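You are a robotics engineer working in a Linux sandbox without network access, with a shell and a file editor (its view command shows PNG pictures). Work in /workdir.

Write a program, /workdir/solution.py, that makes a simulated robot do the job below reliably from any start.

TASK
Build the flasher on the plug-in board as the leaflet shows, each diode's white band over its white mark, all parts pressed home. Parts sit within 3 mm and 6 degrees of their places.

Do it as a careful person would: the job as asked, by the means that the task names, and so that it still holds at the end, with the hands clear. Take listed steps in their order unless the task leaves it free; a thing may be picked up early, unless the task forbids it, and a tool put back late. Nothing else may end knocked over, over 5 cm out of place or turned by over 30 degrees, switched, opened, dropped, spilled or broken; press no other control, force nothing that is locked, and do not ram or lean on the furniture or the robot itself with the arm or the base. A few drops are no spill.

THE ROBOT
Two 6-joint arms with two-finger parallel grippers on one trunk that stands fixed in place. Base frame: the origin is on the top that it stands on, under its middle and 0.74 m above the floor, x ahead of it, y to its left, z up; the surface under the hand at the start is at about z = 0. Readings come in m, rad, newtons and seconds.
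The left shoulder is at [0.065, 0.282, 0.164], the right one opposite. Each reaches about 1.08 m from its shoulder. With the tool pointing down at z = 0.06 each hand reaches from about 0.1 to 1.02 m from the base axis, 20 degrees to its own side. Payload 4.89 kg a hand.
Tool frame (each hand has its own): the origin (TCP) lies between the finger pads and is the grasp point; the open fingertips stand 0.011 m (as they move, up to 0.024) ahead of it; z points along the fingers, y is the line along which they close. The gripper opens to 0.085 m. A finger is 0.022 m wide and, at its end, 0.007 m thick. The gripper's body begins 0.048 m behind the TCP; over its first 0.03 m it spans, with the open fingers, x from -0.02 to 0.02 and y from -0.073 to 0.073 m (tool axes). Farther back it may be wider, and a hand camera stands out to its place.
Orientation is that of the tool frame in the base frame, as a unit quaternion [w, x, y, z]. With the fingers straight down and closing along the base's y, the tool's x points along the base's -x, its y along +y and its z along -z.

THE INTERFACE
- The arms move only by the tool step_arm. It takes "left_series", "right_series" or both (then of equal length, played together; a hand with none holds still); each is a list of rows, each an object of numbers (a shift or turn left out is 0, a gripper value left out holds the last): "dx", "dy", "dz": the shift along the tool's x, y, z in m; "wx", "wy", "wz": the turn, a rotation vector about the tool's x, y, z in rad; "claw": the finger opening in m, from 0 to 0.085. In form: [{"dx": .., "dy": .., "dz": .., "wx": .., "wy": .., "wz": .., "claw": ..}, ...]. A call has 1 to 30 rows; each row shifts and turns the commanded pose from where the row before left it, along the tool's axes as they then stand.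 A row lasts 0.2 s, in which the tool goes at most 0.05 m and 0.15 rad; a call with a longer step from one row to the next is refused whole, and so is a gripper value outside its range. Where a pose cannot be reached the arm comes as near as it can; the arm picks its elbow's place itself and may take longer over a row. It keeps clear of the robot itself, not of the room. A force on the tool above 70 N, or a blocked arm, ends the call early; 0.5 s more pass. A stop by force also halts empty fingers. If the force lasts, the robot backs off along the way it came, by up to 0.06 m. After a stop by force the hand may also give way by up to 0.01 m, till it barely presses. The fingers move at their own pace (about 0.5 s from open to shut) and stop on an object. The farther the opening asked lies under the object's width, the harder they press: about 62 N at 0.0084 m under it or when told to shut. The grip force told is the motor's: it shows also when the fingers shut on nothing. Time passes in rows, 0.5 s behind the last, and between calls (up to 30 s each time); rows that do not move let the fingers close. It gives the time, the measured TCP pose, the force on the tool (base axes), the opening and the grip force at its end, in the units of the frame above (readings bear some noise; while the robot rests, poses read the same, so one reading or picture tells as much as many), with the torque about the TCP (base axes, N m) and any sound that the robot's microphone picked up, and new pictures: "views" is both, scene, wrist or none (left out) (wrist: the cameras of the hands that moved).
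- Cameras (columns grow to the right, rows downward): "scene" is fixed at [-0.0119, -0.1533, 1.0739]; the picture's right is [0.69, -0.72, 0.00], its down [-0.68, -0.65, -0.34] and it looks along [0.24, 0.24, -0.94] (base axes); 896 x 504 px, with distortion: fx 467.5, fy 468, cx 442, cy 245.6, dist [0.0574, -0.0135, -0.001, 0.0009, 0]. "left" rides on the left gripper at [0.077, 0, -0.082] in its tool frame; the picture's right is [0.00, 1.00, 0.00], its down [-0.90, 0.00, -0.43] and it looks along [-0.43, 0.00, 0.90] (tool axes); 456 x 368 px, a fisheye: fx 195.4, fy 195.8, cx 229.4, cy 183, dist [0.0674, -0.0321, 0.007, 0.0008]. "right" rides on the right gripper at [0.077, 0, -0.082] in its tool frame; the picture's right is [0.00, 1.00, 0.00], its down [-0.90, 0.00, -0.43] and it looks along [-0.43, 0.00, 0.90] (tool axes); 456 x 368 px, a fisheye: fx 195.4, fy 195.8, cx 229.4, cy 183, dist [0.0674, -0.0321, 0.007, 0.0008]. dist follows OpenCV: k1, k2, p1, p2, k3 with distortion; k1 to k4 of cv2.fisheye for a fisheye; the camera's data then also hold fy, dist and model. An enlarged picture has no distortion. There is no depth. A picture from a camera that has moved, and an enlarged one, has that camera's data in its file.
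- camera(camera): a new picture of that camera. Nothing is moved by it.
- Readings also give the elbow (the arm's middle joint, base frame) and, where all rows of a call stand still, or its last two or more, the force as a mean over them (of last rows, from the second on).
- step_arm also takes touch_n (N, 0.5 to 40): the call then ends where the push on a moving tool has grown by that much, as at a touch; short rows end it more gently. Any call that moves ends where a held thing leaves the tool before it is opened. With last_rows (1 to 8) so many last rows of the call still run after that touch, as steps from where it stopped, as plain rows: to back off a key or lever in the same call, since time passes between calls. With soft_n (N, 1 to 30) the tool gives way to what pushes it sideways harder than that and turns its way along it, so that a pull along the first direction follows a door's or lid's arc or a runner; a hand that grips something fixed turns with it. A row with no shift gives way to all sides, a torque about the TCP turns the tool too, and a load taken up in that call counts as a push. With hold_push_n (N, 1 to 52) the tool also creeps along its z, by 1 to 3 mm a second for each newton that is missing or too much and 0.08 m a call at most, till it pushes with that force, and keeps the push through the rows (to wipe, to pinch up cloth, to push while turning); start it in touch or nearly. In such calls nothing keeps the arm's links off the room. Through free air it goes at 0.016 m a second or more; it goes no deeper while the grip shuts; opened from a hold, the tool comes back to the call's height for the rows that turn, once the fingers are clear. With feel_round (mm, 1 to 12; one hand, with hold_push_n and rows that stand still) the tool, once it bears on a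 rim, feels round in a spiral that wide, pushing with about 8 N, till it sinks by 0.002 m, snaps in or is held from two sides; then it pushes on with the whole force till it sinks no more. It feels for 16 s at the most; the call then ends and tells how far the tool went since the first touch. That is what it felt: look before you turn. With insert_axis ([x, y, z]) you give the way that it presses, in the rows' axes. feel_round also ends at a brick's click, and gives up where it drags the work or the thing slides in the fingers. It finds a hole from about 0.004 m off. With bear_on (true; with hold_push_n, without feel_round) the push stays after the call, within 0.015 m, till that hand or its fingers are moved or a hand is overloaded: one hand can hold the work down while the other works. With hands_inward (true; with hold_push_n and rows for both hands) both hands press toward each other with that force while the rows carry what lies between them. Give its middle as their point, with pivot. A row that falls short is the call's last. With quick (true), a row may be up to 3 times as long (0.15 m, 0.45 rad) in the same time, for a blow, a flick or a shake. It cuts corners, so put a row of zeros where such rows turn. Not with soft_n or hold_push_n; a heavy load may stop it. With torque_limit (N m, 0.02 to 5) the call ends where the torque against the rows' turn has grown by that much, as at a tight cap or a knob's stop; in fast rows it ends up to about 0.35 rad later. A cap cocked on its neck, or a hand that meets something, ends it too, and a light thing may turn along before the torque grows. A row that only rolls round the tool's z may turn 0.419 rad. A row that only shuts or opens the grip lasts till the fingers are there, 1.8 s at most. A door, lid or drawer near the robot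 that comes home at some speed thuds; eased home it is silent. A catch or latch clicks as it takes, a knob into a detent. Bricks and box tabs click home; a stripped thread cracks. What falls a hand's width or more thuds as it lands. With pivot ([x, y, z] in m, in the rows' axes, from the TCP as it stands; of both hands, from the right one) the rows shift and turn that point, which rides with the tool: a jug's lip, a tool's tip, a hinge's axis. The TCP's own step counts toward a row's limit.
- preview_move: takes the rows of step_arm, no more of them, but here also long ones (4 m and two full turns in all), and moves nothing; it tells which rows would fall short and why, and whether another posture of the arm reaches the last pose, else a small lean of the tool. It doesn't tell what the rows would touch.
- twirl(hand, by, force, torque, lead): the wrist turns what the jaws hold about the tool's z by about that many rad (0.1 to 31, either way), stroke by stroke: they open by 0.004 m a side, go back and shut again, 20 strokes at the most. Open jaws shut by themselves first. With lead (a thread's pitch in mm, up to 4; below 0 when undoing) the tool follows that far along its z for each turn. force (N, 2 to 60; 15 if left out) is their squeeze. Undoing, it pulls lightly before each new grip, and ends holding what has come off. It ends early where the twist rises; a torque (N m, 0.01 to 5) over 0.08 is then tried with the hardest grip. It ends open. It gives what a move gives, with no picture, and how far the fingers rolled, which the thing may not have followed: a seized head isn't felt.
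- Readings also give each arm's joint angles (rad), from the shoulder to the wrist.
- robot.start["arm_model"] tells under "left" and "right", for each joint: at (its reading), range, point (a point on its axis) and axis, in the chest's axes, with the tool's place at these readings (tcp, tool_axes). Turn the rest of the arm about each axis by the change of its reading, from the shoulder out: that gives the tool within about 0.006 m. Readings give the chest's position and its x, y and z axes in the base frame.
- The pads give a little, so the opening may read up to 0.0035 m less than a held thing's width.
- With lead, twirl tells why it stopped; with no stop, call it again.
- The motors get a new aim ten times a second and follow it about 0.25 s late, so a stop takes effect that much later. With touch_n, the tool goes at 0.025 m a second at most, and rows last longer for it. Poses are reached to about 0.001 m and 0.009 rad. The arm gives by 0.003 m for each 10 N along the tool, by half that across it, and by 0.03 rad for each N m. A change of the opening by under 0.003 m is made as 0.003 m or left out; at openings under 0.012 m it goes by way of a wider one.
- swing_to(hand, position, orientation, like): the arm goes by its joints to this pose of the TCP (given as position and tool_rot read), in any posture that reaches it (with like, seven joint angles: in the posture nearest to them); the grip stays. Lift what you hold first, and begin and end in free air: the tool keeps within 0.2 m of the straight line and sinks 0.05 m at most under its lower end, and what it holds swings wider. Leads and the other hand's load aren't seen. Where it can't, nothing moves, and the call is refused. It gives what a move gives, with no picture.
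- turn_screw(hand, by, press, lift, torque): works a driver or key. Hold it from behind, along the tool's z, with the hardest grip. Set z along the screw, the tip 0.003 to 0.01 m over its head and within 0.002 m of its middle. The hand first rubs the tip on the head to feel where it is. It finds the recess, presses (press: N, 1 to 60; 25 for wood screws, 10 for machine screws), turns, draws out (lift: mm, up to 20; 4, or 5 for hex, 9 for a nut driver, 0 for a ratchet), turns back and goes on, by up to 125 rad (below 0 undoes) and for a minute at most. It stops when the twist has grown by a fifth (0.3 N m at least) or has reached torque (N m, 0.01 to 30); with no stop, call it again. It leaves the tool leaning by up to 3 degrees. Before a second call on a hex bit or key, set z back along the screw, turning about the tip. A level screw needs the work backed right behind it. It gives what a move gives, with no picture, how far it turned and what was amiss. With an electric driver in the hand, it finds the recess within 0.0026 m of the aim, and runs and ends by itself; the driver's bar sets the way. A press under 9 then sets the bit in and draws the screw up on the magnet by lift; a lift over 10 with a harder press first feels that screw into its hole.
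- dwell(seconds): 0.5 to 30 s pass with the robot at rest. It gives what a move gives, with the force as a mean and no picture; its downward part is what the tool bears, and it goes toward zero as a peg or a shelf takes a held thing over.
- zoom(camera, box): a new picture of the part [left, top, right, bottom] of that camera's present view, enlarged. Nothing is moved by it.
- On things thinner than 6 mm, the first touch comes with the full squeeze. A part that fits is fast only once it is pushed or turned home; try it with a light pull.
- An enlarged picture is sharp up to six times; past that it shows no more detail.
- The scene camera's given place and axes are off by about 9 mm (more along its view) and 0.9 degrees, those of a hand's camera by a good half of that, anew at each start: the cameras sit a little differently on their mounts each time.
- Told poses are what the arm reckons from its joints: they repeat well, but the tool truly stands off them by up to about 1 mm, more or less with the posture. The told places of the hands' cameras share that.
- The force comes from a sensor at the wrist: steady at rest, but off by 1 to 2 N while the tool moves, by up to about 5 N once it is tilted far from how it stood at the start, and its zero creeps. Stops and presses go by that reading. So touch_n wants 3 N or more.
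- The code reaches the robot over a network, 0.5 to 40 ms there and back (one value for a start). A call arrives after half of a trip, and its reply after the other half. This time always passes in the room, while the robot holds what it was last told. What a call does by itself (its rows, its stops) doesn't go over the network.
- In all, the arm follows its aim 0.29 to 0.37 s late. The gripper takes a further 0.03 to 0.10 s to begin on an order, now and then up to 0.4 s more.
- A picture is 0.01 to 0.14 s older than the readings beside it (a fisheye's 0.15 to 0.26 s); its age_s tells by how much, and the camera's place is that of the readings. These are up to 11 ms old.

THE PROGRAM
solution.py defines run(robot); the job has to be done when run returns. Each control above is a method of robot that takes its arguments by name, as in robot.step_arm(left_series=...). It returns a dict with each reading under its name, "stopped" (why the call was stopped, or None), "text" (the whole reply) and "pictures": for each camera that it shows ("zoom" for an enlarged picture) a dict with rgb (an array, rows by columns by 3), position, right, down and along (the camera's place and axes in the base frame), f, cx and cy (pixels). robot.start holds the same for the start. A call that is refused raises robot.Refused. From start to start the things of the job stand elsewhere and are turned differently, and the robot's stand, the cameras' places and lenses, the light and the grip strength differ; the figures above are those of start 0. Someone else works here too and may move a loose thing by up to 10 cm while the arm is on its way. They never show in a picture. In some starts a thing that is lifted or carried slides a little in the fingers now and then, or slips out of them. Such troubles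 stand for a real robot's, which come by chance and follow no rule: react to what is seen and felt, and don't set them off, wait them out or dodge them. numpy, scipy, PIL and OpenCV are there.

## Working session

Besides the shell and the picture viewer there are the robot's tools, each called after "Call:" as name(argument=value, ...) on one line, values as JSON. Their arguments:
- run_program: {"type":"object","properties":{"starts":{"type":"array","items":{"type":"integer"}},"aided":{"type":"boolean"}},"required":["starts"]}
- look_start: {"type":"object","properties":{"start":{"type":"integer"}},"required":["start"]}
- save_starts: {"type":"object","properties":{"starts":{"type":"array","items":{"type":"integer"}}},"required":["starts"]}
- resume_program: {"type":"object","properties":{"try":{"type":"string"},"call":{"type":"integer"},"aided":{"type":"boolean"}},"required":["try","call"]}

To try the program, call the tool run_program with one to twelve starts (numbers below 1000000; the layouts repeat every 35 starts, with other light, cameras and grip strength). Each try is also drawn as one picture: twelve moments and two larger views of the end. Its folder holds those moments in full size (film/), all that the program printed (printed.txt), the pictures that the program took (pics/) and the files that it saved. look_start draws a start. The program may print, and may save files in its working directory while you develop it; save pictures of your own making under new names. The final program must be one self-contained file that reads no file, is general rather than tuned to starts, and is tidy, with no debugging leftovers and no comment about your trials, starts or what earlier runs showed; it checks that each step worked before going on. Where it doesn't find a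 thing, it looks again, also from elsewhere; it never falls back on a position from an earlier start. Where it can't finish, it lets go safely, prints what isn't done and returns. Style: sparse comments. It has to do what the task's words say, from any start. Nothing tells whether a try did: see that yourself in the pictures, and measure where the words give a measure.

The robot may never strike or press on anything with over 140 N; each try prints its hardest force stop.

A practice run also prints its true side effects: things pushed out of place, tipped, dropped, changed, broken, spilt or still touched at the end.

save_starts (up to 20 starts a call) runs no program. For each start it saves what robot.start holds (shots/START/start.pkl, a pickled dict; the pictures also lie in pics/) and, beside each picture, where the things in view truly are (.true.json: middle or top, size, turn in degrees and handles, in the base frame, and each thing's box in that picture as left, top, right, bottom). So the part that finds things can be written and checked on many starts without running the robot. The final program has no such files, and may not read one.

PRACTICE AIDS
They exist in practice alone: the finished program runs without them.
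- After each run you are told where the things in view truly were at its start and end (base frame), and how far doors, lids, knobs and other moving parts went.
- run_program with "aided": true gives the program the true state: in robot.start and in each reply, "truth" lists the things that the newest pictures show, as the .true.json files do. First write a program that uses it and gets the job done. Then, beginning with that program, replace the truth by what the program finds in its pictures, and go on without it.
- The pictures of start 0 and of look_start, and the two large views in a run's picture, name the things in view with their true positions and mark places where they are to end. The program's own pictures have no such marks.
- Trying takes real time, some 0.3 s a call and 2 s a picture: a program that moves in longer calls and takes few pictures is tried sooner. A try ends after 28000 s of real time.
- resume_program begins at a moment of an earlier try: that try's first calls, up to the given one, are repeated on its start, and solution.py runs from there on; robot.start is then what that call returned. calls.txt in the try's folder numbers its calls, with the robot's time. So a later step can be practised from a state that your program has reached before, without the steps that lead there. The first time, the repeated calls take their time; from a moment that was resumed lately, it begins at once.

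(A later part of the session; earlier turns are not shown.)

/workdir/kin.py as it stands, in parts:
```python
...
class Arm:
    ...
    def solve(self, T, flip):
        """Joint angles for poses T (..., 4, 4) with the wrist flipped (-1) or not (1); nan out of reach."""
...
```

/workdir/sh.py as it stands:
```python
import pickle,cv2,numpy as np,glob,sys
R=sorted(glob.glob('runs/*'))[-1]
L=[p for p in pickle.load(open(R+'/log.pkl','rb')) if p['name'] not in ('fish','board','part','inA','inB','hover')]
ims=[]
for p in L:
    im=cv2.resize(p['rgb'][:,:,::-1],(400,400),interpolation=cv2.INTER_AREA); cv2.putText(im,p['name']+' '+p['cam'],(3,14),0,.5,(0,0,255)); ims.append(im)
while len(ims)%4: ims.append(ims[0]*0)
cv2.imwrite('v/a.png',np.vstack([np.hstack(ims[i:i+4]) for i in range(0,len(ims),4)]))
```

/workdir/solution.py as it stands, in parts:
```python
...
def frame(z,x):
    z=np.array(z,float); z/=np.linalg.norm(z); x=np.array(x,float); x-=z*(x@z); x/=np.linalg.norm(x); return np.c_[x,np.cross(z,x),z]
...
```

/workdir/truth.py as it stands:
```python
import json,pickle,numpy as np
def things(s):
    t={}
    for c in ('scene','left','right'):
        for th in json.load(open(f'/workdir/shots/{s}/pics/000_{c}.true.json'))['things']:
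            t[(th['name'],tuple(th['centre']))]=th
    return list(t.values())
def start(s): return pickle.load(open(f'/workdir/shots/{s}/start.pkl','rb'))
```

```bash
cd /workdir; sed -i "s/not in ('fish','board')/not in ('fish','board','part','inA','inB','hover')/" sh.py; python3 sh.py; R=$(ls -d runs/*|tail -1); grep -E "claw|POS|STEP" $R/log.txt
```

```text
claw 0.0 0.038 50.1 14.1
claw 0.0 0.018 50.7 24.4
claw 0.055 0.0555 0.0 25.4
STEP down [0.2341, -0.0092, 0.0664] [-1.1, 2.0, 4.6] [0.21, 0.02, 0.04] 0.018  []
STEP dn [0.234, -0.0093, 0.0643] [-1.1, 2.3, 6.1] [0.16, -0.03, 0.04] 0.018  []
STEP dn [0.2341, -0.0091, 0.0622] [-1.1, 1.9, 6.9] [0.22, 0.0, 0.06] 0.018  []
STEP dn [0.2341, -0.0093, 0.0614] [-1.3, 1.2, 9.6] [0.18, 0.01, 0.06] 0.018  []
STEP dn [0.234, -0.0093, 0.0606] [-1.8, 0.9, 12.6] [0.13, 0.03, 0.06] 0.018  []
STEP dn [0.2342, -0.0093, 0.0599] [-2.4, 0.4, 15.5] [0.1, 0.03, 0.07] 0.018  []
STEP dn [0.2339, -0.0092, 0.0578] [-1.4, 0.9, 15.1] [0.07, 0.16, 0.06] 0.018  []
STEP dn [0.2342, -0.0091, 0.056] [-1.6, 0.3, 14.9] [0.08, 0.19, 0.06] 0.018  ['heard: snap']
STEP dn [0.2342, -0.009, 0.0559] [-1.9, -0.1, 18.7] [-0.01, 0.24, 0.06] 0.018  []
STEP dn [0.2342, -0.0089, 0.0558] [-3.4, -0.9, 24.8] [-0.13, 0.23, 0.03] 0.018  []
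STEP dn [0.2342, -0.0088, 0.0558] [-4.4, -1.2, 30.2] [-0.28, 0.23, 0.04] 0.018  []
STEP dn [0.2342, -0.0087, 0.0557] [-5.4, -3.1, 35.9] [-0.28, 0.26, 0.03] 0.018  []
STEP dn [0.2342, -0.0087, 0.0557] [-6.3, -4.4, 41.3] [-0.29, 0.28, 0.04] 0.018  []
STEP dn [0.2342, -0.0087, 0.0557] [-7.2, -5.4, 46.5] [-0.3, 0.29, 0.03] 0.018  []
STEP rel [0.2342, -0.0088, 0.0557] [-2.6, 0.4, 19.2] [-0.15, 0.18, 0.04] 0.018  []
claw 0.03 0.0295 0.1 50.9
STEP up [0.2339, -0.0101, 0.1081] [-0.6, -0.8, -0.1] [0.12, -0.08, -0.02] 0.0295  []
POS [0.3021, -0.1746, 0.0476] [-0.4, -1.1, 1.8]
STEP drag [0.327, -0.1752, 0.0454] [-0.9, 0.0, 0.2] [0.0, -0.12, 0.0] 0.0  []
STEP turn [0.327, -0.1752, 0.0453] [-0.4, -0.9, 0.0] [0.11, -0.04, -0.01] 0.0  []
STEP up [0.3269, -0.1746, 0.106] [-0.5, -1.0, 0.3] [0.15, -0.05, 0.0] 0.0  []
claw 0.0 0.0408 51.0 85.6
POS 0.0408
```

View /workdir/v/a.png

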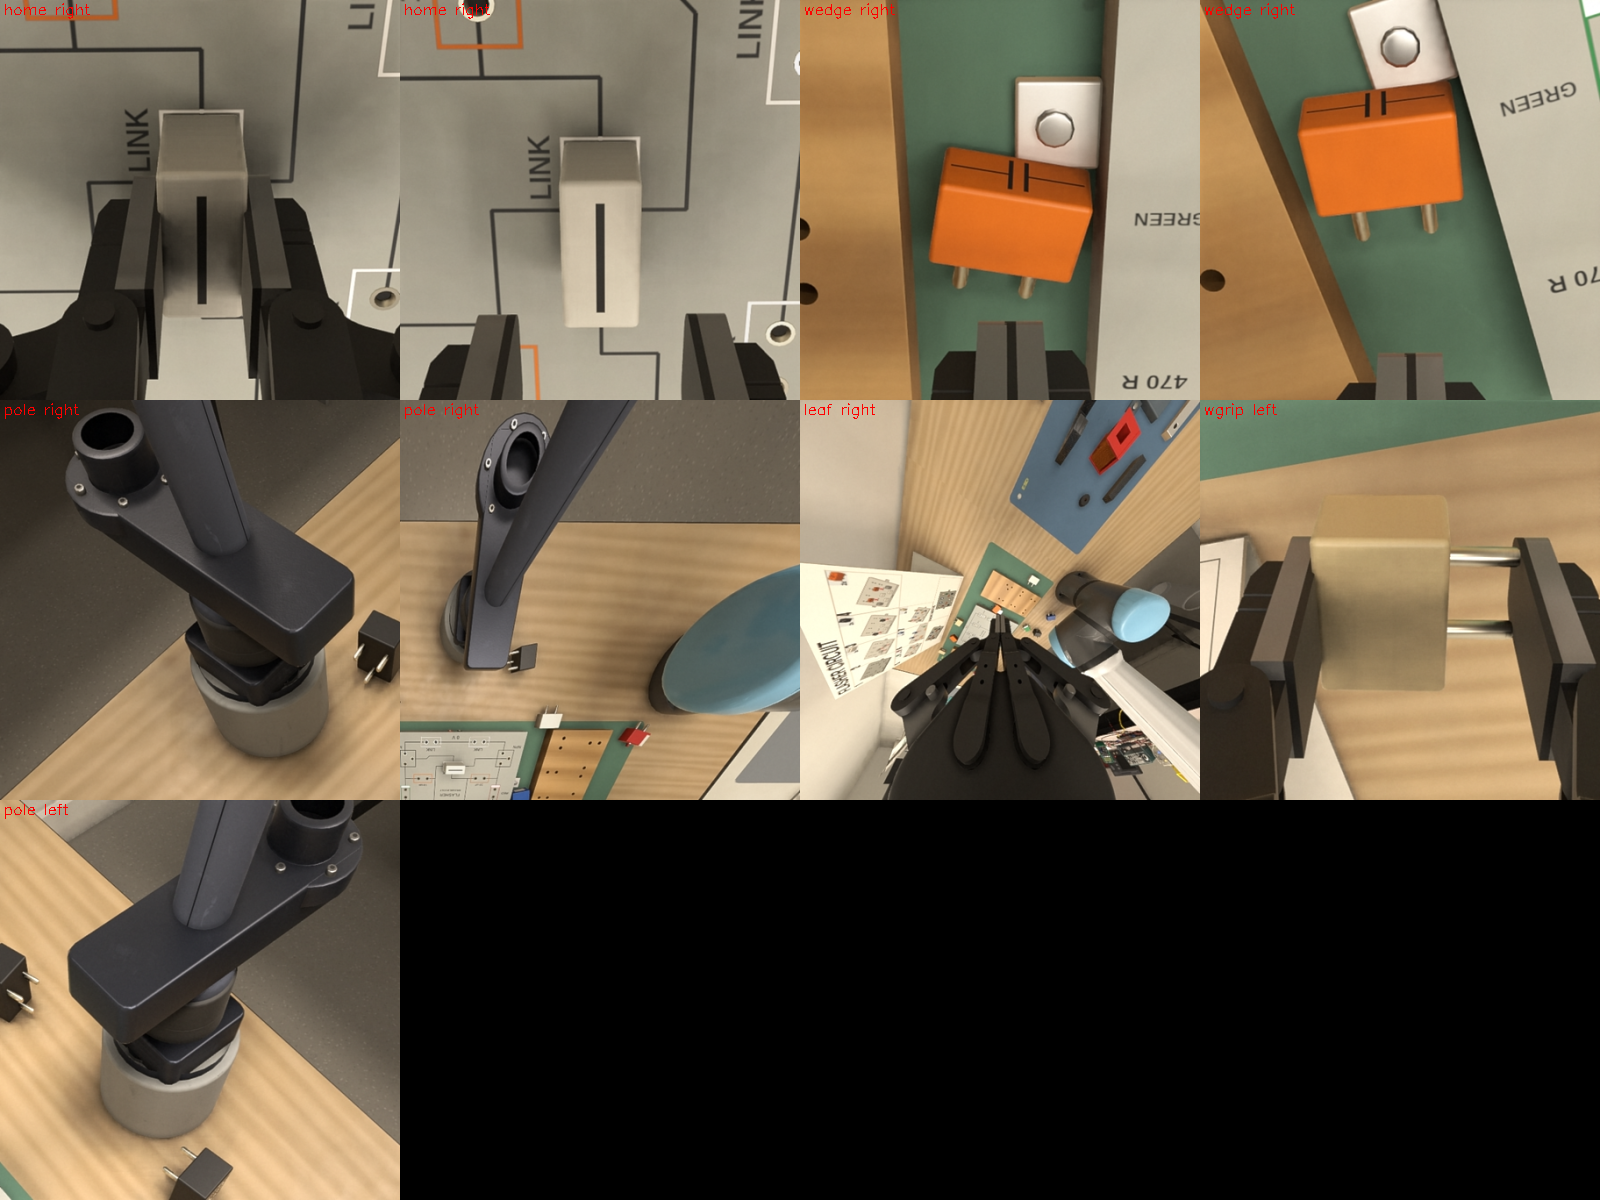

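```bash
cd /workdir
mkdir -p src dev; cat > src/10_head.py <<'E'
"""Builds the flasher: one hand picks each part up, the other takes it by its top and plugs it in."""
import itertools

import cv2
import numpy as np
from scipy.optimize import least_squares
from scipy.spatial.transform import Rotation

MM = 1e-3
HANDS = ("left", "right")
OTHER = {"left": "right", "right": "left"}
X, Y, Z = np.eye(3)
RNG = np.random.default_rng(0)

# The board's frame: origin in the middle of its top, x toward the +9 V rail, y to the left.
BOARD_SIZE = np.array([230, 280, 22.5]) * MM
HOLDER_SIZE = np.array([236, 118, 20]) * MM
LEAFLET_SIZE = np.array([2, 420, 297]) * MM
LEAFLET_LEAN = np.radians(27)

# The leaflet's steps: colour, place on the board (mm) and the turn of the part's long axis (degrees).
STEPS = [
    [("white", -46, 0, 90), ("white", -96, 48, 90), ("white", -96, -48, 90)],
    [("black", -62, 107.5, 0), ("black", -62, -92.5, 0)],
    [("orange", -18, 62, 90), ("orange", -18, -62, 90)],
    [("green", 18, -100, 0), ("red", 18, 100, 0)],
    [("blue", 68, 35, 0), ("blue", 68, -35, 0)],
    [("beige", 68, 100, 0), ("beige", 68, -100, 0)],
]
NAMES = {"white": "link plug", "black": "transistor", "orange": "capacitor", "green": "green diode",
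         "red": "red diode", "blue": "blue resistor", "beige": "beige resistor"}
DIODES = ("green", "red")

# A part's frame: origin in the middle of its body, x along it, pins toward -z, a diode's band toward -x.
PIN_LENGTH, PIN_RADIUS = 16 * MM, 2 * MM


def half_size(colour):
    return np.array([17, 15, 12.5] if colour == "black" else [19, 9, 12.5]) * MM


def pin_places(colour):
    return np.array([(-11, -7.5), (11, -7.5), (0, 7.5)] if colour == "black" else [(-9.5, 0), (9.5, 0)]) * MM


class Setback(Exception):
    """A step that did not work and may be tried again."""


E
cat > src/20_geom.py <<'E'
# ---------------------------------------------------------------- poses and solids

def pose(turn=np.eye(3), place=np.zeros(3)):
    turn, place = np.asarray(turn, float), np.asarray(place, float)
    T = np.zeros(np.broadcast_shapes(turn.shape[:-2], place.shape[:-1]) + (4, 4))
    T[..., :3, :3], T[..., :3, 3], T[..., 3, 3] = turn, place, 1
    return T


def shift(place):
    return pose(place=place)


def rotation(vector):
    vector = np.array(vector, float)
    return Rotation.from_rotvec(vector.reshape(-1, 3)).as_matrix().reshape(vector.shape[:-1] + (3, 3))


def about(axis, angle):
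    return rotation(np.asarray(angle, float)[..., None] * axis)


def rotvec(turn):
    return Rotation.from_matrix(np.array(turn).reshape(-1, 3, 3)).as_rotvec().reshape(turn.shape[:-2] + (3,))


def nudge(six):
    return pose(rotation(six[..., 3:]), six[..., :3])


def inverse(T):
    back = np.swapaxes(T[..., :3, :3], -1, -2)
    return pose(back, -(back @ T[..., :3, 3:])[..., 0])


def carry(T, points):
    """Points (n, 3) moved by poses (..., 4, 4)."""
    return points @ np.swapaxes(T[..., :3, :3], -1, -2) + T[..., None, :3, 3]


def unit(v):
    return v / np.maximum(np.linalg.norm(v, axis=-1, keepdims=True), 1e-12)


def axes_from(z, x):
    z, x = np.broadcast_arrays(unit(np.asarray(z, float)), np.asarray(x, float))
    y = unit(np.cross(z, x))
    return np.stack([np.cross(y, z), y, z], -1)


def apart(A, B):
    """Distance and angle between poses."""
    trace = (A[..., :3, :3] * B[..., :3, :3]).sum((-1, -2))
    return np.linalg.norm(A[..., :3, 3] - B[..., :3, 3], axis=-1), np.arccos(np.clip((trace - 1) / 2, -1, 1))


def between(A, B, share):
    share = np.asarray(share, float)[..., None]
    turn = A[:3, :3] @ rotation(share * rotvec(A[:3, :3].T @ B[:3, :3]))
    return pose(turn, A[:3, 3] + share * (B[:3, 3] - A[:3, 3]))


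def grid(*ranges):
    return np.stack(np.meshgrid(*ranges, indexing="ij"), -1).reshape(-1, len(ranges))


# A solid is a rounded box, held as one row: middle (3), axes (9), half size (3), radius of the rounding.

def box(low, high):
    low, high = np.minimum(low, high), np.maximum(low, high)
    return np.r_[(low + high) / 2, np.eye(3).ravel(), (high - low) / 2, 0][None]


def box_mm(x, y, z):
    return box(*np.array([x, y, z]).T * MM)


def balls(start, end, radius, count):
    share = np.linspace(0, 1, count)[:, None]
    middles = np.asarray(start, float)[..., None, :] * (1 - share) + np.asarray(end, float)[..., None, :] * share
    rest = np.broadcast_to(np.r_[np.eye(3).ravel(), 0, 0, 0, radius], middles.shape[:-1] + (13,))
    return np.concatenate([middles, rest], -1)


def join(*groups):
    lead = np.broadcast_shapes(*(g.shape[:-2] for g in groups))
    return np.concatenate([np.broadcast_to(g, lead + g.shape[-2:]) for g in groups], -2)


def placed(T, solids):
    turned = T[..., None, :3, :3] @ solids[:, 3:12].reshape(-1, 3, 3)
    lead = turned.shape[:-2]
    return np.concatenate([carry(T, solids[:, :3]), turned.reshape(lead + (9,)),
                           np.broadcast_to(solids[:, 12:], lead + (4,))], -1)


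def point_gaps(points, solids):
    """Distances (..., k) from points to the surfaces of k solids."""
    axes = solids[:, 3:12].reshape(-1, 3, 3)
    local = points @ axes.transpose(1, 0, 2).reshape(3, -1) - np.einsum("ki,kij->kj", solids[:, :3], axes).ravel()
    out = np.abs(local.reshape(points.shape[:-1] + (-1, 3))) - solids[:, 12:15]
    inside = np.minimum(np.maximum(np.maximum(out[..., 0], out[..., 1]), out[..., 2]), 0)
    np.maximum(out, 0, out=out)
    return np.sqrt(np.einsum("...i,...i", out, out)) + inside - solids[:, 15]


def box_gaps(a, b):
    """Lower bound of the distance between paired solids, by separating axes."""
    A, B = a[:, 3:12].reshape(-1, 3, 3), b[:, 3:12].reshape(-1, 3, 3)
    R = A.transpose(0, 2, 1) @ B
    t = np.einsum("nij,ni->nj", A, b[:, :3] - a[:, :3])
    own, other = np.broadcast_to(np.eye(3), R.shape), R.transpose(0, 2, 1)
    crossed = np.cross(own[:, :, None], other[:, None, :]).reshape(-1, 9, 3)
    corner = t - np.clip(t, -a[:, 12:15], a[:, 12:15])
    axes = np.concatenate([own, other, crossed, corner[:, None]], 1)
    length = np.linalg.norm(axes, axis=-1)
    gap = np.abs(axes @ t[..., None]) - np.abs(axes) @ a[:, 12:15, None] - np.abs(axes @ R) @ b[:, 12:15, None]
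    return np.where(length > 1e-6, gap[..., 0] / np.maximum(length, 1e-6), -1).max(1) - a[:, 15] - b[:, 15]


def clearance(moving, fixed, enough=0.03):
    """Least gap (...) between solids (..., n) and fixed solids, counted up to `enough`."""
    lead, moving = moving.shape[:-2], moving.reshape((-1,) + moving.shape[-2:])
    least = np.full(len(moving), float(enough))
    if not len(moving) or not len(fixed):
        return least.reshape(lead)
    reach = np.linalg.norm(moving[..., 12:15], axis=-1) + moving[..., 15]
    middle = moving[..., :3].mean(0)
    spread = (np.linalg.norm(moving[..., :3] - middle, axis=-1) + reach).max(0)
    near = point_gaps(middle, fixed) - spread[:, None] < enough
    if near.any():
        rows = near.any(1)
        moving, reach, fixed = moving[:, rows], reach[:, rows], fixed[near.any(0)]
        gaps = point_gaps(moving[..., :3], fixed) - reach[..., None]
        i, j, k = np.nonzero((gaps < enough) & moving[..., 12:15].any(-1)[..., None])
        gaps[i, j, k] = np.maximum(gaps[i, j, k], box_gaps(moving[i, j], fixed[k]))
        least = np.minimum(least, gaps.min((1, 2)))
    return least.reshape(lead)


def first_hit(origins, rays, solids):
    """How far along each ray (in its own length) the first solid lies."""
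    hit = np.full(rays.shape[:-1], np.inf, np.float32)
    for solid in solids:
        if solid[15]:
            to = solid[:3] - origins
            length, along = (rays * rays).sum(-1), (rays * to).sum(-1)
            inside = along ** 2 - length * ((to * to).sum(-1) - solid[15] ** 2)
            t = np.where(inside > 0, (along - np.sqrt(np.abs(inside))) / length, np.inf)
        else:
            axes = solid[3:12].reshape(3, 3)
            slope = 1 / (rays @ axes + 1e-12)
            mid, wide = ((solid[:3] - origins) @ axes) * slope, solid[12:15] * np.abs(slope)
            low, high = mid - wide, mid + wide
            t = np.maximum(np.maximum(low[..., 0], low[..., 1]), low[..., 2])
            t[t > np.minimum(np.minimum(high[..., 0], high[..., 1]), high[..., 2])] = np.inf
        hit = np.where((t > 0) & (t < hit), t, hit)
    return hit


def part_solids(colour):
    half = half_size(colour)
    solids = [box(-half, half)]
    for x, y in pin_places(colour):
        solids.append(box([x - PIN_RADIUS, y - PIN_RADIUS, -half[2] - PIN_LENGTH],
                          [x + PIN_RADIUS, y + PIN_RADIUS, -half[2]]))
    return join(*solids)


def fingertip(opening):
    """How far the fingertips stand ahead of the TCP."""
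    return float(np.interp(opening / MM, [0, 18, 38, 55, 70, 85], [24, 23.8, 22, 19.5, 16, 11])) * MM


def finger_solids(opening):
    tip, y = fingertip(opening) / MM, opening / MM / 2
    return join(*(box_mm((-wide, wide), (side * inner, side * outer), (back, front)) for side in (-1, 1)
                  for wide, inner, outer, back, front in ((11, y, y + 7, tip - 38, tip),
                                                          (7.5, y + 7, y + 13.5, tip - 38, tip - 6),
                                                          (14, y, y + 30, -50, tip - 38))))


def gripper_solids(opening):
    return join(finger_solids(opening),
                box_mm((-20, 20), (-70, 70), (-105, -43)),
                box_mm((-55, -30), (-16, 16), (-124, -85)),
                box_mm((30, 100), (-15, 15), (-132, -84)),
                balls(-0.125 * Z, -0.265 * Z, 0.043, 6))


TRUNK = join(box_mm((-62, 48), (-50, 50), (0, 70)),
             box_mm((-135, 62), (-28, 28), (70, 135)),
             balls([-0.01, 0, 0.13], [-0.25, 0, 1.0], 0.03, 28))


E
python3 - <<'E'
import pickle,numpy as np,cv2
L=[p for p in pickle.load(open('/workdir/runs/010_start28/log.pkl','rb')) if p['name']=='pole']
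def tri(obs):
    A=np.zeros((3,3));b=np.zeros(3)
    for i,(u,v) in obs:
        p=L[i]; u*=456/400; v*=456/400; d=(u-p['cx'])/p['f']*p['right']+(v-p['cy'])/p['f']*p['down']+p['along']; d/=np.linalg.norm(d); M=np.eye(3)-np.outer(d,d); A+=M; b+=M@p['position']
    return np.round(np.linalg.solve(A,b)*1e3)
print('front corner -y top',tri([(0,(302,238)),(1,(66,266)),(2,(70,163))]))
print('front corner +y top',tri([(0,(353,178)),(1,(104,266)),(2,(128,212))]))
print('front corner -y bot',tri([(0,(297,262)),(2,(75,197))]))
print('pole foot',tri([(0,(218,140)),(1,(95,192)),(2,(200,110))]))
print('socket top',tri([(0,(106,28)),(1,(118,58)),(2,(316,4))]))
def onz(i,u,v,z):
    p=L[i]; u*=456/400; v*=456/400; d=(u-p['cx'])/p['f']*p['right']+(v-p['cy'])/p['f']*p['down']+p['along']; return np.round((p['position']+d*(z-p['position'][2])/d[2])*1e3)
print([onz(0,u,v,0) for u,v in ((215,325),(270,358),(325,315))],[onz(2,u,v,0) for u,v in ((108,305),(160,338),(213,305))])
from truth import start
for s in (4,21,26,27,16):
    print(s,start(s)['pictures']['scene']['position'])
def ray(s,u,v):
    p=start(s)['pictures']['scene']; d=(u-p['cx'])/p['f']*p['right']+(v-p['cy'])/p['f']*p['down']+p['along']; return np.round((p['position']-d*p['position'][1]/d[1])*1e3)
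print(ray(27,686,10),ray(27,612,235),ray(26,702,5),ray(26,628,255),ray(16,735,70),ray(16,590,255),ray(21,112,5))
E
```

```text
front corner -y top [ 73. -23.  94.]
front corner +y top [72. 25. 96.]
front corner -y bot [ 64. -23.  76.]
pole foot [-2. -1. 96.]
socket top [-83.   0. 109.]
[array([-12., -53.,   0.]), array([ 43., -47.,   0.]), array([52., 11.,  0.])] [array([43., -6.,  0.]), array([30., 45.,  0.]), array([-25.,  50.,   0.])]
4 [-0.4153  1.0971  0.3232]
21 [ 0.0657 -0.7927  0.4847]
26 [-0.6752  1.5266  0.435 ]
27 [-0.4876  1.2233  0.7052]
16 [-0.3923  0.9613  1.4943]
[-103.    0.  611.] [-16.   0. 178.] [-145.    0.  685.] [ -7.   0. 127.] [-169.    0.  813.] [-23.   0. 201.] [-95.   0. 443.]
```

```bash
cd /workdir; python3 - <<'E'
s=open('src/20_geom.py').read()
a=s.index("TRUNK =")
s=s[:a]+'''def column(x, y, radius, height):
    slab = box([-radius, -0.415 * radius, 0], [radius, 0.415 * radius, height])
    return placed(pose(about(Z, np.arange(4) * np.pi / 4), [x, y, 0]), slab)[:, 0]


TRUNK = join(column(0, 0, 0.051, 0.072),
             box_mm((-120, 74), (-26, 26), (72, 98)),
             box_mm((-120, -50), (-34, 34), (72, 118)),
             balls([-0.002, 0, 0.1], [-0.19, 0, 0.9], 0.022, 30))


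'''
open('src/20_geom.py','w').write(s)
E
cat > src/30_arm.py <<'E'
# ---------------------------------------------------------------- arms

class Arm:
    """Kinematics and shape of one arm, measured off the told arm model."""

    def __init__(self, start, hand):
        model, joints = start["arm_model"][hand], [0, 1, 3, 4, 5, 6]
        points = np.array(model["point"])[joints] + start["chest position"]
        axes = np.array(model["axis"])[joints]
        self.side = 1.0 if hand == "left" else -1.0
        self.limits = np.array(model["range"])[joints]
        self.base = points[0]
        self.upper, self.fore = (np.linalg.norm(np.cross(points[k + 1] - points[k], axes[1])) for k in (1, 2))
        self.offsets = (points[1:5] - points[0]) @ axes[1]
        self.wrist = np.linalg.norm(np.cross(points[5] - points[4], axes[5]))
        self.tool = abs((np.array(model["tcp"]) + start["chest position"] - points[4]) @ axes[5])
        self.allowed = np.c_[np.maximum(self.limits[:, 0] + 0.06, [-3, -3, 0.25, -3, 0.3, -4]),
                             np.minimum(self.limits[:, 1] - 0.06, [3, 3, 3, 5, 2.6, 4])]
        self.foot = join(column(*self.base[:2], 0.076, 0.025), column(*self.base[:2], 0.064, 0.235))

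    def skeleton(self, q):
        q = np.asarray(q, float)[..., None]
        yaw, bend = -self.side * q[..., 0, :], q[..., 1, :] + q[..., 2, :]
        pitch = bend - q[..., 3, :]
        out, across = np.cos(yaw) * X + np.sin(yaw) * Y, np.cos(yaw) * Y - np.sin(yaw) * X
        elbow = self.base + self.upper * (np.sin(q[..., 1, :]) * out + np.cos(q[..., 1, :]) * Z)
        wrist = elbow + self.fore * (np.sin(bend) * out + np.cos(bend) * Z)
        link, under = np.cos(pitch) * out - np.sin(pitch) * Z, -np.sin(pitch) * out - np.cos(pitch) * Z
        z = np.sin(q[..., 4, :]) * under - self.side * np.cos(q[..., 4, :]) * across
        x = self.side * np.sin(q[..., 5, :]) * np.cross(z, link) - np.cos(q[..., 5, :]) * link
        place = wrist + self.offsets[3] * across + self.wrist * link + self.tool * z
        return pose(np.stack([x, np.cross(z, x), z], -1), place), across, elbow, wrist, link

    def forward(self, q):
        return self.skeleton(q)[0]

    def solve(self, T, strict=True):
        """Joint angles for tool poses; nan where there are none."""
        x, z = T[..., :3, 0], T[..., :3, 2]
        d = T[..., :3, 3] - self.tool * z - self.base
        with np.errstate(invalid="ignore"):
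            radius = np.hypot(d[..., 0], d[..., 1])
            yaw = np.arctan2(d[..., 1], d[..., 0]) - np.arcsin(self.offsets[3] / radius)
            cos, sin = np.cos(yaw), np.sin(yaw)
            q5 = np.arccos(np.clip(self.side * (z[..., 0] * sin - z[..., 1] * cos), -1, 1))
            pitch = np.arctan2(-z[..., 0] * cos - z[..., 1] * sin, -z[..., 2])
            link = np.stack([np.cos(pitch) * cos, np.cos(pitch) * sin, -np.sin(pitch)], -1)
            out = d[..., 0] * cos + d[..., 1] * sin - self.wrist * np.cos(pitch)
            up = d[..., 2] + self.wrist * np.sin(pitch)
            q3 = np.arccos((out ** 2 + up ** 2 - self.upper ** 2 - self.fore ** 2) / (2 * self.upper * self.fore))
            q2 = np.arctan2(out, up) - np.arctan2(self.fore * np.sin(q3), self.upper + self.fore * np.cos(q3))
            q6 = np.arctan2(self.side * (x * np.cross(z, link)).sum(-1), -(x * link).sum(-1))
            q = np.stack([-self.side * yaw, q2, q3, q2 + q3 - pitch, q5, q6], -1)
            middle = self.limits.mean(1)
            q = middle + (q - middle + np.pi) % (2 * np.pi) - np.pi
            good = np.isfinite(q).all(-1)
            if strict:
                good &= ((q > self.allowed[:, 0]) & (q < self.allowed[:, 1])).all(-1) & (radius > 0.17)
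        return np.where(good[..., None], q, np.nan)

    def solids(self, q, hand_solids):
        """The arm's inner links, its forearm, and its wrist with the hand."""
        T, across, elbow, wrist, link = self.skeleton(q)
        inward = -self.side * across
        inner = join(balls(self.base + 0.08 * inward, self.base + 0.15 * inward, 0.064, 3),
                     balls(self.base + 0.138 * inward, elbow + 0.138 * inward, 0.056, 8),
                     balls(elbow + 0.15 * inward, elbow + 0.01 * inward, 0.066, 4))
        fore = balls(elbow + 0.007 * inward, wrist + 0.007 * inward, 0.046, 9)
        outer = join(balls(wrist - 0.015 * inward, wrist + 0.134 * inward, 0.046, 5),
                     balls(wrist + 0.134 * inward - 0.02 * link, wrist + 0.134 * inward + 0.05 * link, 0.046, 3),
                     placed(T, hand_solids))
        return inner, fore, outer

    def room(self, q, hand_solids, fixed, enough=0.03):
        """Least gap of the arm to fixed solids and to itself."""
        q = np.atleast_2d(q)
        inner, fore, outer = self.solids(q, hand_solids)
        gap = np.minimum(clearance(join(inner, fore, outer), fixed, enough), clearance(outer, self.foot, enough))
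        for links, own in ((inner, outer), (fore, outer[:, 8:])):
            local = np.einsum("nlok,nokj->nloj", links[:, :, None, :3] - own[:, None, :, :3],
                              own[..., 3:12].reshape(len(q), -1, 3, 3))
            gaps = np.linalg.norm(np.maximum(np.abs(local) - own[:, None, :, 12:15], 0), axis=-1)
            gap = np.minimum(gap, (gaps - links[:, :, None, 15] - own[:, None, :, 15]).min((1, 2)) + 0.004)
        return gap

    def steps(self, a, b, shift_step, turn_step):
        """Joint angles from a to b, so close together that the tool's steps keep within these bounds."""
        T = self.forward(np.linspace(a, b, 9))
        way, turn = apart(T[:-1], T[1:])
        count = max(8 * way.max() / shift_step, 8 * turn.max() / turn_step, np.abs(b - a).max() / turn_step)
        return np.linspace(a, b, int(count) + 2)[1:]

    def route(self, start, goal, hand_solids, fixed, margin=0.012):
        """Corners of a free path in joint space, or None."""
        ends = self.room(np.array([start, goal]), hand_solids, fixed) - MM
        places = self.forward(np.array([start, goal]))[:, :3, 3]

        def free(a, b):
            q = self.steps(a, b, 0.015, 0.08)
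            T = self.forward(q)
            if not np.isfinite(self.solve(T, strict=False)).all():
                return False
            wrist = T[:, :3, 3] - self.tool * T[:, :3, 2] - self.base
            away = np.linalg.norm(T[:, None, :3, 3] - places, axis=-1)
            need = np.minimum((ends + 0.25 * np.maximum(away - 0.02, 0)).min(1), margin)
            return (np.abs(self.solve(T, strict=False) - q).max() < 0.01 and np.hypot(*wrist[:, :2].T).min() > 0.155
                    and (self.room(q, hand_solids, fixed, margin + MM) >= need).all())

        if free(start, goal):
            return [start, goal]
        trees = [[(start, None)], [(goal, None)]]
        for attempt in range(300):
            if attempt < 6:
                root = self.forward([start, goal][attempt % 2])
                aim = self.solve(shift(Z * 0.07 * (attempt // 2 + 1)) @ root)
            else:
                share = RNG.uniform(0, 1, 6)
                aim = start * share + goal * (1 - share) + RNG.normal(size=6) * min(0.25 + attempt / 150, 0.9)
                aim = np.clip(aim - [0, 0.1, 0.2, 0.3, 0, 0], *self.allowed.T)
            if not np.isfinite(aim).all() or self.room(aim, hand_solids, fixed)[0] < margin:
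                continue
            linked = []
            for tree in trees:
                nearest = sorted(tree, key=lambda node: np.abs(node[0] - aim).sum())[:2]
                parent = next((node for node in nearest if free(node[0], aim)), None)
                if parent:
                    tree.append((aim, parent))
                    linked.append(tree[-1])
            if len(linked) == 2:
                path = []
                for node in (linked[0], linked[1][1]):
                    path.reverse()
                    while node:
                        path.append(node[0])
                        node = node[1]
                k = 0
                while k < len(path) - 2:
                    if free(path[k], path[k + 2]):
                        del path[k + 1]
                    else:
                        k += 1
                return path
        return None


E
cat > src/40_view.py <<'E'
# ---------------------------------------------------------------- pictures

class View:
    """A pinhole picture with the pose of its camera."""

    def __init__(self, picture, camera, hand):
        self.rgb, self.camera, self.hand = picture["rgb"], camera, hand
        self.f, self.centre = picture["f"], np.array([picture["cx"], picture["cy"]])
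        self.size = np.array(self.rgb.shape[1::-1])

    @property
    def eye(self):
        return self.camera[:3, 3]

    def project(self, points):
        """Pixels and depths of points."""
        local = (points - self.eye) @ self.camera[:3, :3]
        depth = np.maximum(local[..., 2], 1e-3)
        return local[..., :2] * (self.f / depth)[..., None] + self.centre, depth

    def rays(self, pixels):
        flat = (pixels - self.centre) / self.f
        return np.concatenate([flat, np.ones_like(flat[..., :1])], -1) @ self.camera[:3, :3].T

    def on_level(self, pixels, height):
        rays = self.rays(np.asarray(pixels, float))
        return self.eye + rays * ((height - self.eye[2]) / np.minimum(rays[..., 2:], -1e-3))

    def shows(self, points, border=0):
        pixels = self.project(points)[0]
        return ((pixels >= border) & (pixels <= self.size - 1 - border)).all(-1)

    def sample(self, image, points):
        pixels = self.project(points)[0].astype(np.float32)
        return cv2.remap(image, pixels[..., 0], pixels[..., 1], cv2.INTER_LINEAR, borderMode=cv2.BORDER_REPLICATE)


def told_camera(picture):
    return pose(axes_from(picture["along"], picture["right"]), picture["position"])


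def fisheye_pixels(lens, local):
    radius = np.maximum(np.hypot(local[..., 0], local[..., 1]), 1e-9)
    angle = np.arctan2(radius, local[..., 2])
    bent = angle * np.polyval(np.r_[lens["dist"][3::-1], 1], angle ** 2)
    return local[..., :2] * (bent / radius)[..., None] * [lens["f"], lens["fy"]] + [lens["cx"], lens["cy"]]


def slot_pose(slot):
    """Pose of a part that is home, in the board's frame."""
    colour, x, y, turn = slot
    return pose(about(Z, np.radians(turn)), [x * MM, y * MM, half_size(colour)[2]])


def slot_sockets(slot):
    pins = pin_places(slot[0])
    return carry(slot_pose(slot), np.c_[pins, np.full(len(pins), -half_size(slot[0])[2])])


SOCKETS = np.concatenate([slot_sockets(slot) for step in STEPS for slot in step])


def log_grey(view):
    return np.log(cv2.cvtColor(view.rgb, cv2.COLOR_RGB2GRAY).astype(np.float32) + 20)


def spot_board(view):
    """Rough pose of the board from its pattern of sockets, or None."""
    cell = 2 * MM
    xs, ys = np.arange(-0.1, 0.75, cell), np.arange(-0.65, 0.65, cell)
    points = grid(xs, ys, [BOARD_SIZE[2]]).reshape(len(xs), len(ys), 3)
    grey = view.sample(log_grey(view), points)
    dark = cv2.morphologyEx(grey, cv2.MORPH_BLACKHAT, np.ones((5, 5), np.uint8))
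    spots = cv2.morphologyEx(dark, cv2.MORPH_OPEN, np.ones((2, 2), np.uint8)) * view.shows(points)
    spots = cv2.GaussianBlur(cv2.dilate(np.minimum(spots / 0.3, 1), np.ones((3, 3), np.uint8)), (0, 0), 0.8)
    spots -= cv2.blur(spots, (15, 15))
    pad = 70
    padded, best = np.pad(spots, pad), (0.4, None)
    for turn, scale in itertools.product(np.radians(np.arange(-180, 180, 2)), (0.97, 1, 1.03)):
        cells = np.round(SOCKETS @ about(Z, turn).T * scale / cell).astype(int) + pad
        votes = sum(padded[i:i + len(xs), j:j + len(ys)] for i, j, _ in cells) / len(cells)
        at = np.unravel_index(votes.argmax(), votes.shape)
        if votes[at] > best[0]:
            best = votes[at], pose(about(Z, turn), points[at])
    return best[1]


def find_sockets(view, places, search):
    """Indices and pixels of the sockets whose rims are seen within `search` of these places."""
    cell, grey = 0.25 * MM, log_grey(view)
    ticks = np.arange(-20, 21) * cell
    rim = (np.hypot(*np.meshgrid(ticks, ticks)) - 3 * MM) / (0.5 * MM)
    template = (rim * np.exp(-rim ** 2)).astype(np.float32)
    count = int(search / cell) + 20
    ticks = np.arange(-count, count + 1) * cell
    patch = grid(ticks, ticks, [0]).reshape(len(ticks), len(ticks), 3)
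    found, pixels = [], []
    for k in np.nonzero(view.shows(places, 10))[0]:
        match = cv2.matchTemplate(view.sample(grey, places[k] + patch), template, cv2.TM_CCOEFF_NORMED)
        i, j = np.unravel_index(match.argmax(), match.shape)
        if match[i, j] > 0.3 and 0 < i < len(match) - 1 and 0 < j < len(match) - 1:
            fine = [(a - c) / (2 * (a - 2 * b + c) - 1e-9) for a, b, c in (match[i - 1:i + 2, j], match[i, j - 1:j + 2])]
            found.append(k)
            pixels.append(view.project(places[k] + np.r_[np.add([i, j], fine) - len(match) // 2, 0] * cell)[0])
    return np.array(found, int), np.array(pixels).reshape(-1, 2)


def level_pose(values):
    return pose(about(Z, values[3]), values[:3])


def heading(T):
    return np.arctan2(T[1, 0], T[0, 0])


def match_board(view, board):
    """Sockets seen in a view whose camera is only roughly known, and where the board then seems to be."""
    values = np.r_[board[:3, 3], heading(board)]
    for search in (9 * MM, 4 * MM, 2 * MM):
        found, pixels = find_sockets(view, carry(level_pose(values), SOCKETS), search)
        if len(found) < 10:
            return None
        fit = least_squares(lambda v: (view.project(carry(level_pose(v), SOCKETS[found]))[0] - pixels).ravel(),
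                            values, loss="cauchy", f_scale=search / MM / 3, x_scale=[MM, MM, MM, 0.01])
        values = fit.x
    good = np.abs(fit.fun).reshape(-1, 2).max(1) < 1.5
    return (found[good], pixels[good], level_pose(values)) if good.sum() >= 12 else None


E
cat > src/60_hand.py <<'E'
# ---------------------------------------------------------------- hands

class Hand:
    """One arm with its gripper and camera. Poses and joint angles here are the true ones, as calibrated."""

    def __init__(self, robot, name):
        self.robot, self.name, self.arm = robot, name, Arm(robot.start, name)
        self.lens = robot.start["pictures"][name]
        self.offsets = np.zeros(6)
        self.opening, self.load = 0.085, None
        self.read(robot.start)
        self.aim = self.told
        self.told_mount = inverse(self.told) @ told_camera(self.lens)
        self.mount = self.told_mount

    def read(self, reply):
        w, x, y, z = reply[self.name + "_tool_rot"]
        self.told = pose(Rotation.from_quat([x, y, z, w]).as_matrix(), reply[self.name + "_position"])
        self.joints = np.array(reply[self.name + "_joint angles"])[[0, 1, 3, 4, 5, 6]]
        self.told[:3, :3] = self.arm.forward(self.joints)[:3, :3]
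        self.force = np.array(reply[self.name + "_force"])
        self.width = reply[self.name + "_gripper_width"]

    def corrected(self, told, joints):
        return self.arm.forward(joints + self.offsets) @ inverse(self.arm.forward(joints)) @ told

    @property
    def q(self):
        return self.joints + self.offsets

    @property
    def tool(self):
        return self.corrected(self.told, self.joints)

    def shape(self, opening=None):
        """Gripper and load in the tool's frame."""
        solids = gripper_solids(self.opening if opening is None else opening)
        return solids if self.load is None else join(solids, placed(self.load.grip, self.load.shape))

    def solids(self, q=None):
        return join(self.arm.foot, *self.arm.solids(self.q if q is None else q, self.shape()))

    def follow(self, path, claw=None, **options):
        """Sends the arm through these joint angles, a row each. Returns the last reply."""
        aims = self.arm.forward(np.asarray(path) - self.offsets)
        while len(aims):
            gap, angle = apart(self.aim, aims[0])
            lead = int(max(gap / 0.048, angle / 0.145))
            aims = np.concatenate([between(self.aim, aims[0], np.arange(1, lead + 1) / (lead + 1)), aims])
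            batch, aims = aims[:30], aims[30:]
            moves = inverse(np.concatenate([self.aim[None], batch[:-1]])) @ batch
            rows = [dict(zip(("dx", "dy", "dz", "wx", "wy", "wz"), map(float, row)))
                    for row in np.c_[moves[:, :3, 3], rotvec(moves[:, :3, :3])]]
            if claw is not None:
                rows[0]["claw"] = self.opening = float(claw)
            reply = self.robot.step_arm(**{self.name + "_series": rows}, **options)
            self.read(reply)
            gap, angle = apart(batch[-1], self.told)
            if reply["stopped"] or (gap > 0.004 and np.linalg.norm(self.force) < 8) or angle > 0.06:
                self.aim = self.told
                break
            self.aim = batch[-1]
            if gap < 0.002 and np.linalg.norm(self.force) < 5:
                self.aim = between(self.aim, self.told, 0.2)
        return reply

    def travel(self, corners, pace=1.0, claw=None):
        path = np.concatenate([self.arm.steps(a, b, 0.045 * pace, 0.135 * pace) for a, b in zip(corners, corners[1:])])
        last = path[-2] if len(path) > 1 else corners[0]
        path = np.concatenate([path[:-1], [0.3 * last + 0.7 * path[-1]], [path[-1]] * 3])
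        reply = self.follow(path, claw)
        return not reply["stopped"] and np.abs(self.q - corners[-1]).max() < 0.05

    def line(self, goal, step=0.02, rest=0, claw=None, **options):
        """Moves the tool straight to a pose."""
        start = self.corrected(self.aim, self.joints)
        gap, angle = apart(start, goal)
        count = int(max(gap / step, angle / 0.1)) + 1
        path = self.arm.solve(between(start, goal, np.minimum(np.arange(1, count + rest + 1) / count, 1)), strict=False)
        if not np.isfinite(path).all():
            raise Setback("a pose is out of reach")
        return self.follow(path, claw, **options)

    def claw(self, opening):
        self.read(self.robot.step_arm(**{self.name + "_series": [{"claw": float(opening)}]}))
        self.opening = max(opening, self.width)

    def look(self, middle, radius):
        """An enlarged picture of a ball about this point, or None if it lies outside the camera's view."""
        local = carry(inverse(self.tool @ self.mount), middle[None])[0]
        if local[2] < 0.6 * np.linalg.norm(local):
            return None
        flat = local[:2] / local[2]
        reach = radius / local[2] * np.sqrt(1 + flat @ flat)
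        sides = np.c_[flat + reach * np.array([(-1, 0), (0, -1), (1, 0), (0, 1)]), np.ones(4)]
        pixels = fisheye_pixels(self.lens, sides)
        height, width = self.lens["rgb"].shape[:2]
        window = np.clip([pixels[0, 0], pixels[1, 1], pixels[2, 0], pixels[3, 1]], 0, [width, height] * 2)
        if min(window[2:] - window[:2]) < 16:
            return None
        picture = self.robot.zoom(camera=self.name, box=[int(round(v)) for v in window])["pictures"]["zoom"]
        told = told_camera(picture) @ inverse(self.told_mount)
        view = View(picture, self.corrected(told, self.joints) @ self.mount, self)
        view.told, view.joints = told, self.joints
        return view

    def lookouts(self, target, distances, slants, headings=12):
        """Joint angles from which the camera has a point in the open part of its view, with the camera's places."""
        circle = np.arange(headings) * 2 * np.pi / headings
        distance, slant, around, turn, off = grid(distances, np.radians(slants), circle, circle, np.radians([0, 22])).T
        toward = -np.c_[np.sin(slant) * np.cos(around), np.sin(slant) * np.sin(around), np.cos(slant)]
        turns = axes_from(toward, np.c_[np.cos(turn), np.sin(turn), 0 * turn]) @ about(X, -off)
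        eyes = target - toward * distance[:, None]
        q = self.arm.solve(pose(turns, eyes) @ inverse(self.mount))
        keep = np.isfinite(q[:, 0]) & ((slant > 0) | (around == 0))
        return q[keep], eyes[keep]


def calibrate(hands, sightings, board):
    """Fits the cameras' mounts, the joints' zeros and the board's pose to the sockets seen."""
    def apply(values):
        for k, hand in enumerate(hands):
            hand.mount = hand.told_mount @ nudge(values[4 + 12 * k:10 + 12 * k])
            hand.offsets = values[10 + 12 * k:16 + 12 * k]
        for view, _, _ in sightings:
            view.camera = view.hand.corrected(view.told, view.joints) @ view.hand.mount
        return level_pose(values)

    def misses(values):
        sockets = carry(apply(values), SOCKETS)
        seen = [(view.project(sockets[found])[0] - pixels).ravel() for view, found, pixels in sightings]
        return np.concatenate(seen + [0.3 * (values - prior) / spread])

    prior = np.r_[board[:2, 3], BOARD_SIZE[2], heading(board), np.zeros(24)]
    spread = np.r_[1, 1, 0.0005, 1, ([0.006] * 3 + [0.01] * 3 + [0.0015] * 6) * 2]
    fit = least_squares(misses, prior, loss="soft_l1", f_scale=0.5, x_scale=MM)
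    return apply(fit.x), np.median(np.abs(fit.fun))


E
cat > build.py <<'E'
import sys,glob
# build.py [dev files...]: concatenates src/*.py (+ dev files) into solution.py
s=''.join(open(f).read() for f in sorted(glob.glob('/workdir/src/*.py')))
open('/workdir/sol.py','w').write(s)
if len(sys.argv)>1 and sys.argv[1]=='-n': sys.exit()
for f in sys.argv[1:]: s+='\n\n'+open('/workdir/dev/'+f+'.py').read()
open('/workdir/solution.py','w').write(s.rstrip()+'\n')
E
python3 build.py -n; python3 - <<'E'
from sol import *; from truth import *
import time
rel=[]
for s in range(35):
    T=things(s); Hs=[t for t in T if t['name']=='parts holder' and t['yaw']==-90]
    P=np.array([t['centre'] for t in T if t['size'][2] in (0.041,0.042)])
    if Hs:
        h=Hs[0]['centre']; by=h[1]+(0.25 if h[1]<P[:,1].mean() else -0.25)
        rel+=list(P[:,:2]-[round(h[0],2),by])
rel=np.array(rel); print(rel.min(0),rel.max(0))
import cv2
im=np.full((700,1100,3),255,np.uint8)
for x,y in rel: cv2.circle(im,(int(550-y*1000),int(330-x*1000)),3,(0,0,0),-1)
cv2.rectangle(im,(410,215),(690,445),(0,0,255)); cv2.imwrite('v/a.png',im[::2,::2])
A=Arm(start(0),'left'); q=A.solve(pose(np.diag([-1,1,-1.]),[0.3,0.1,0.2])); print(q)
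t=time.time(); print(A.room(np.tile(q,(50,1)),gripper_solids(0.05),join(TRUNK,box([-1,-1,-1],[1,1,0])))[:2],time.time()-t)
E
```

```text
[-0.328 -0.408] [0.291 0.434]
[ 0.58567595 -0.21433778  2.14247262  1.92813484  1.57079633  0.58567595]
[0.03 0.03] 0.0035278797149658203
```

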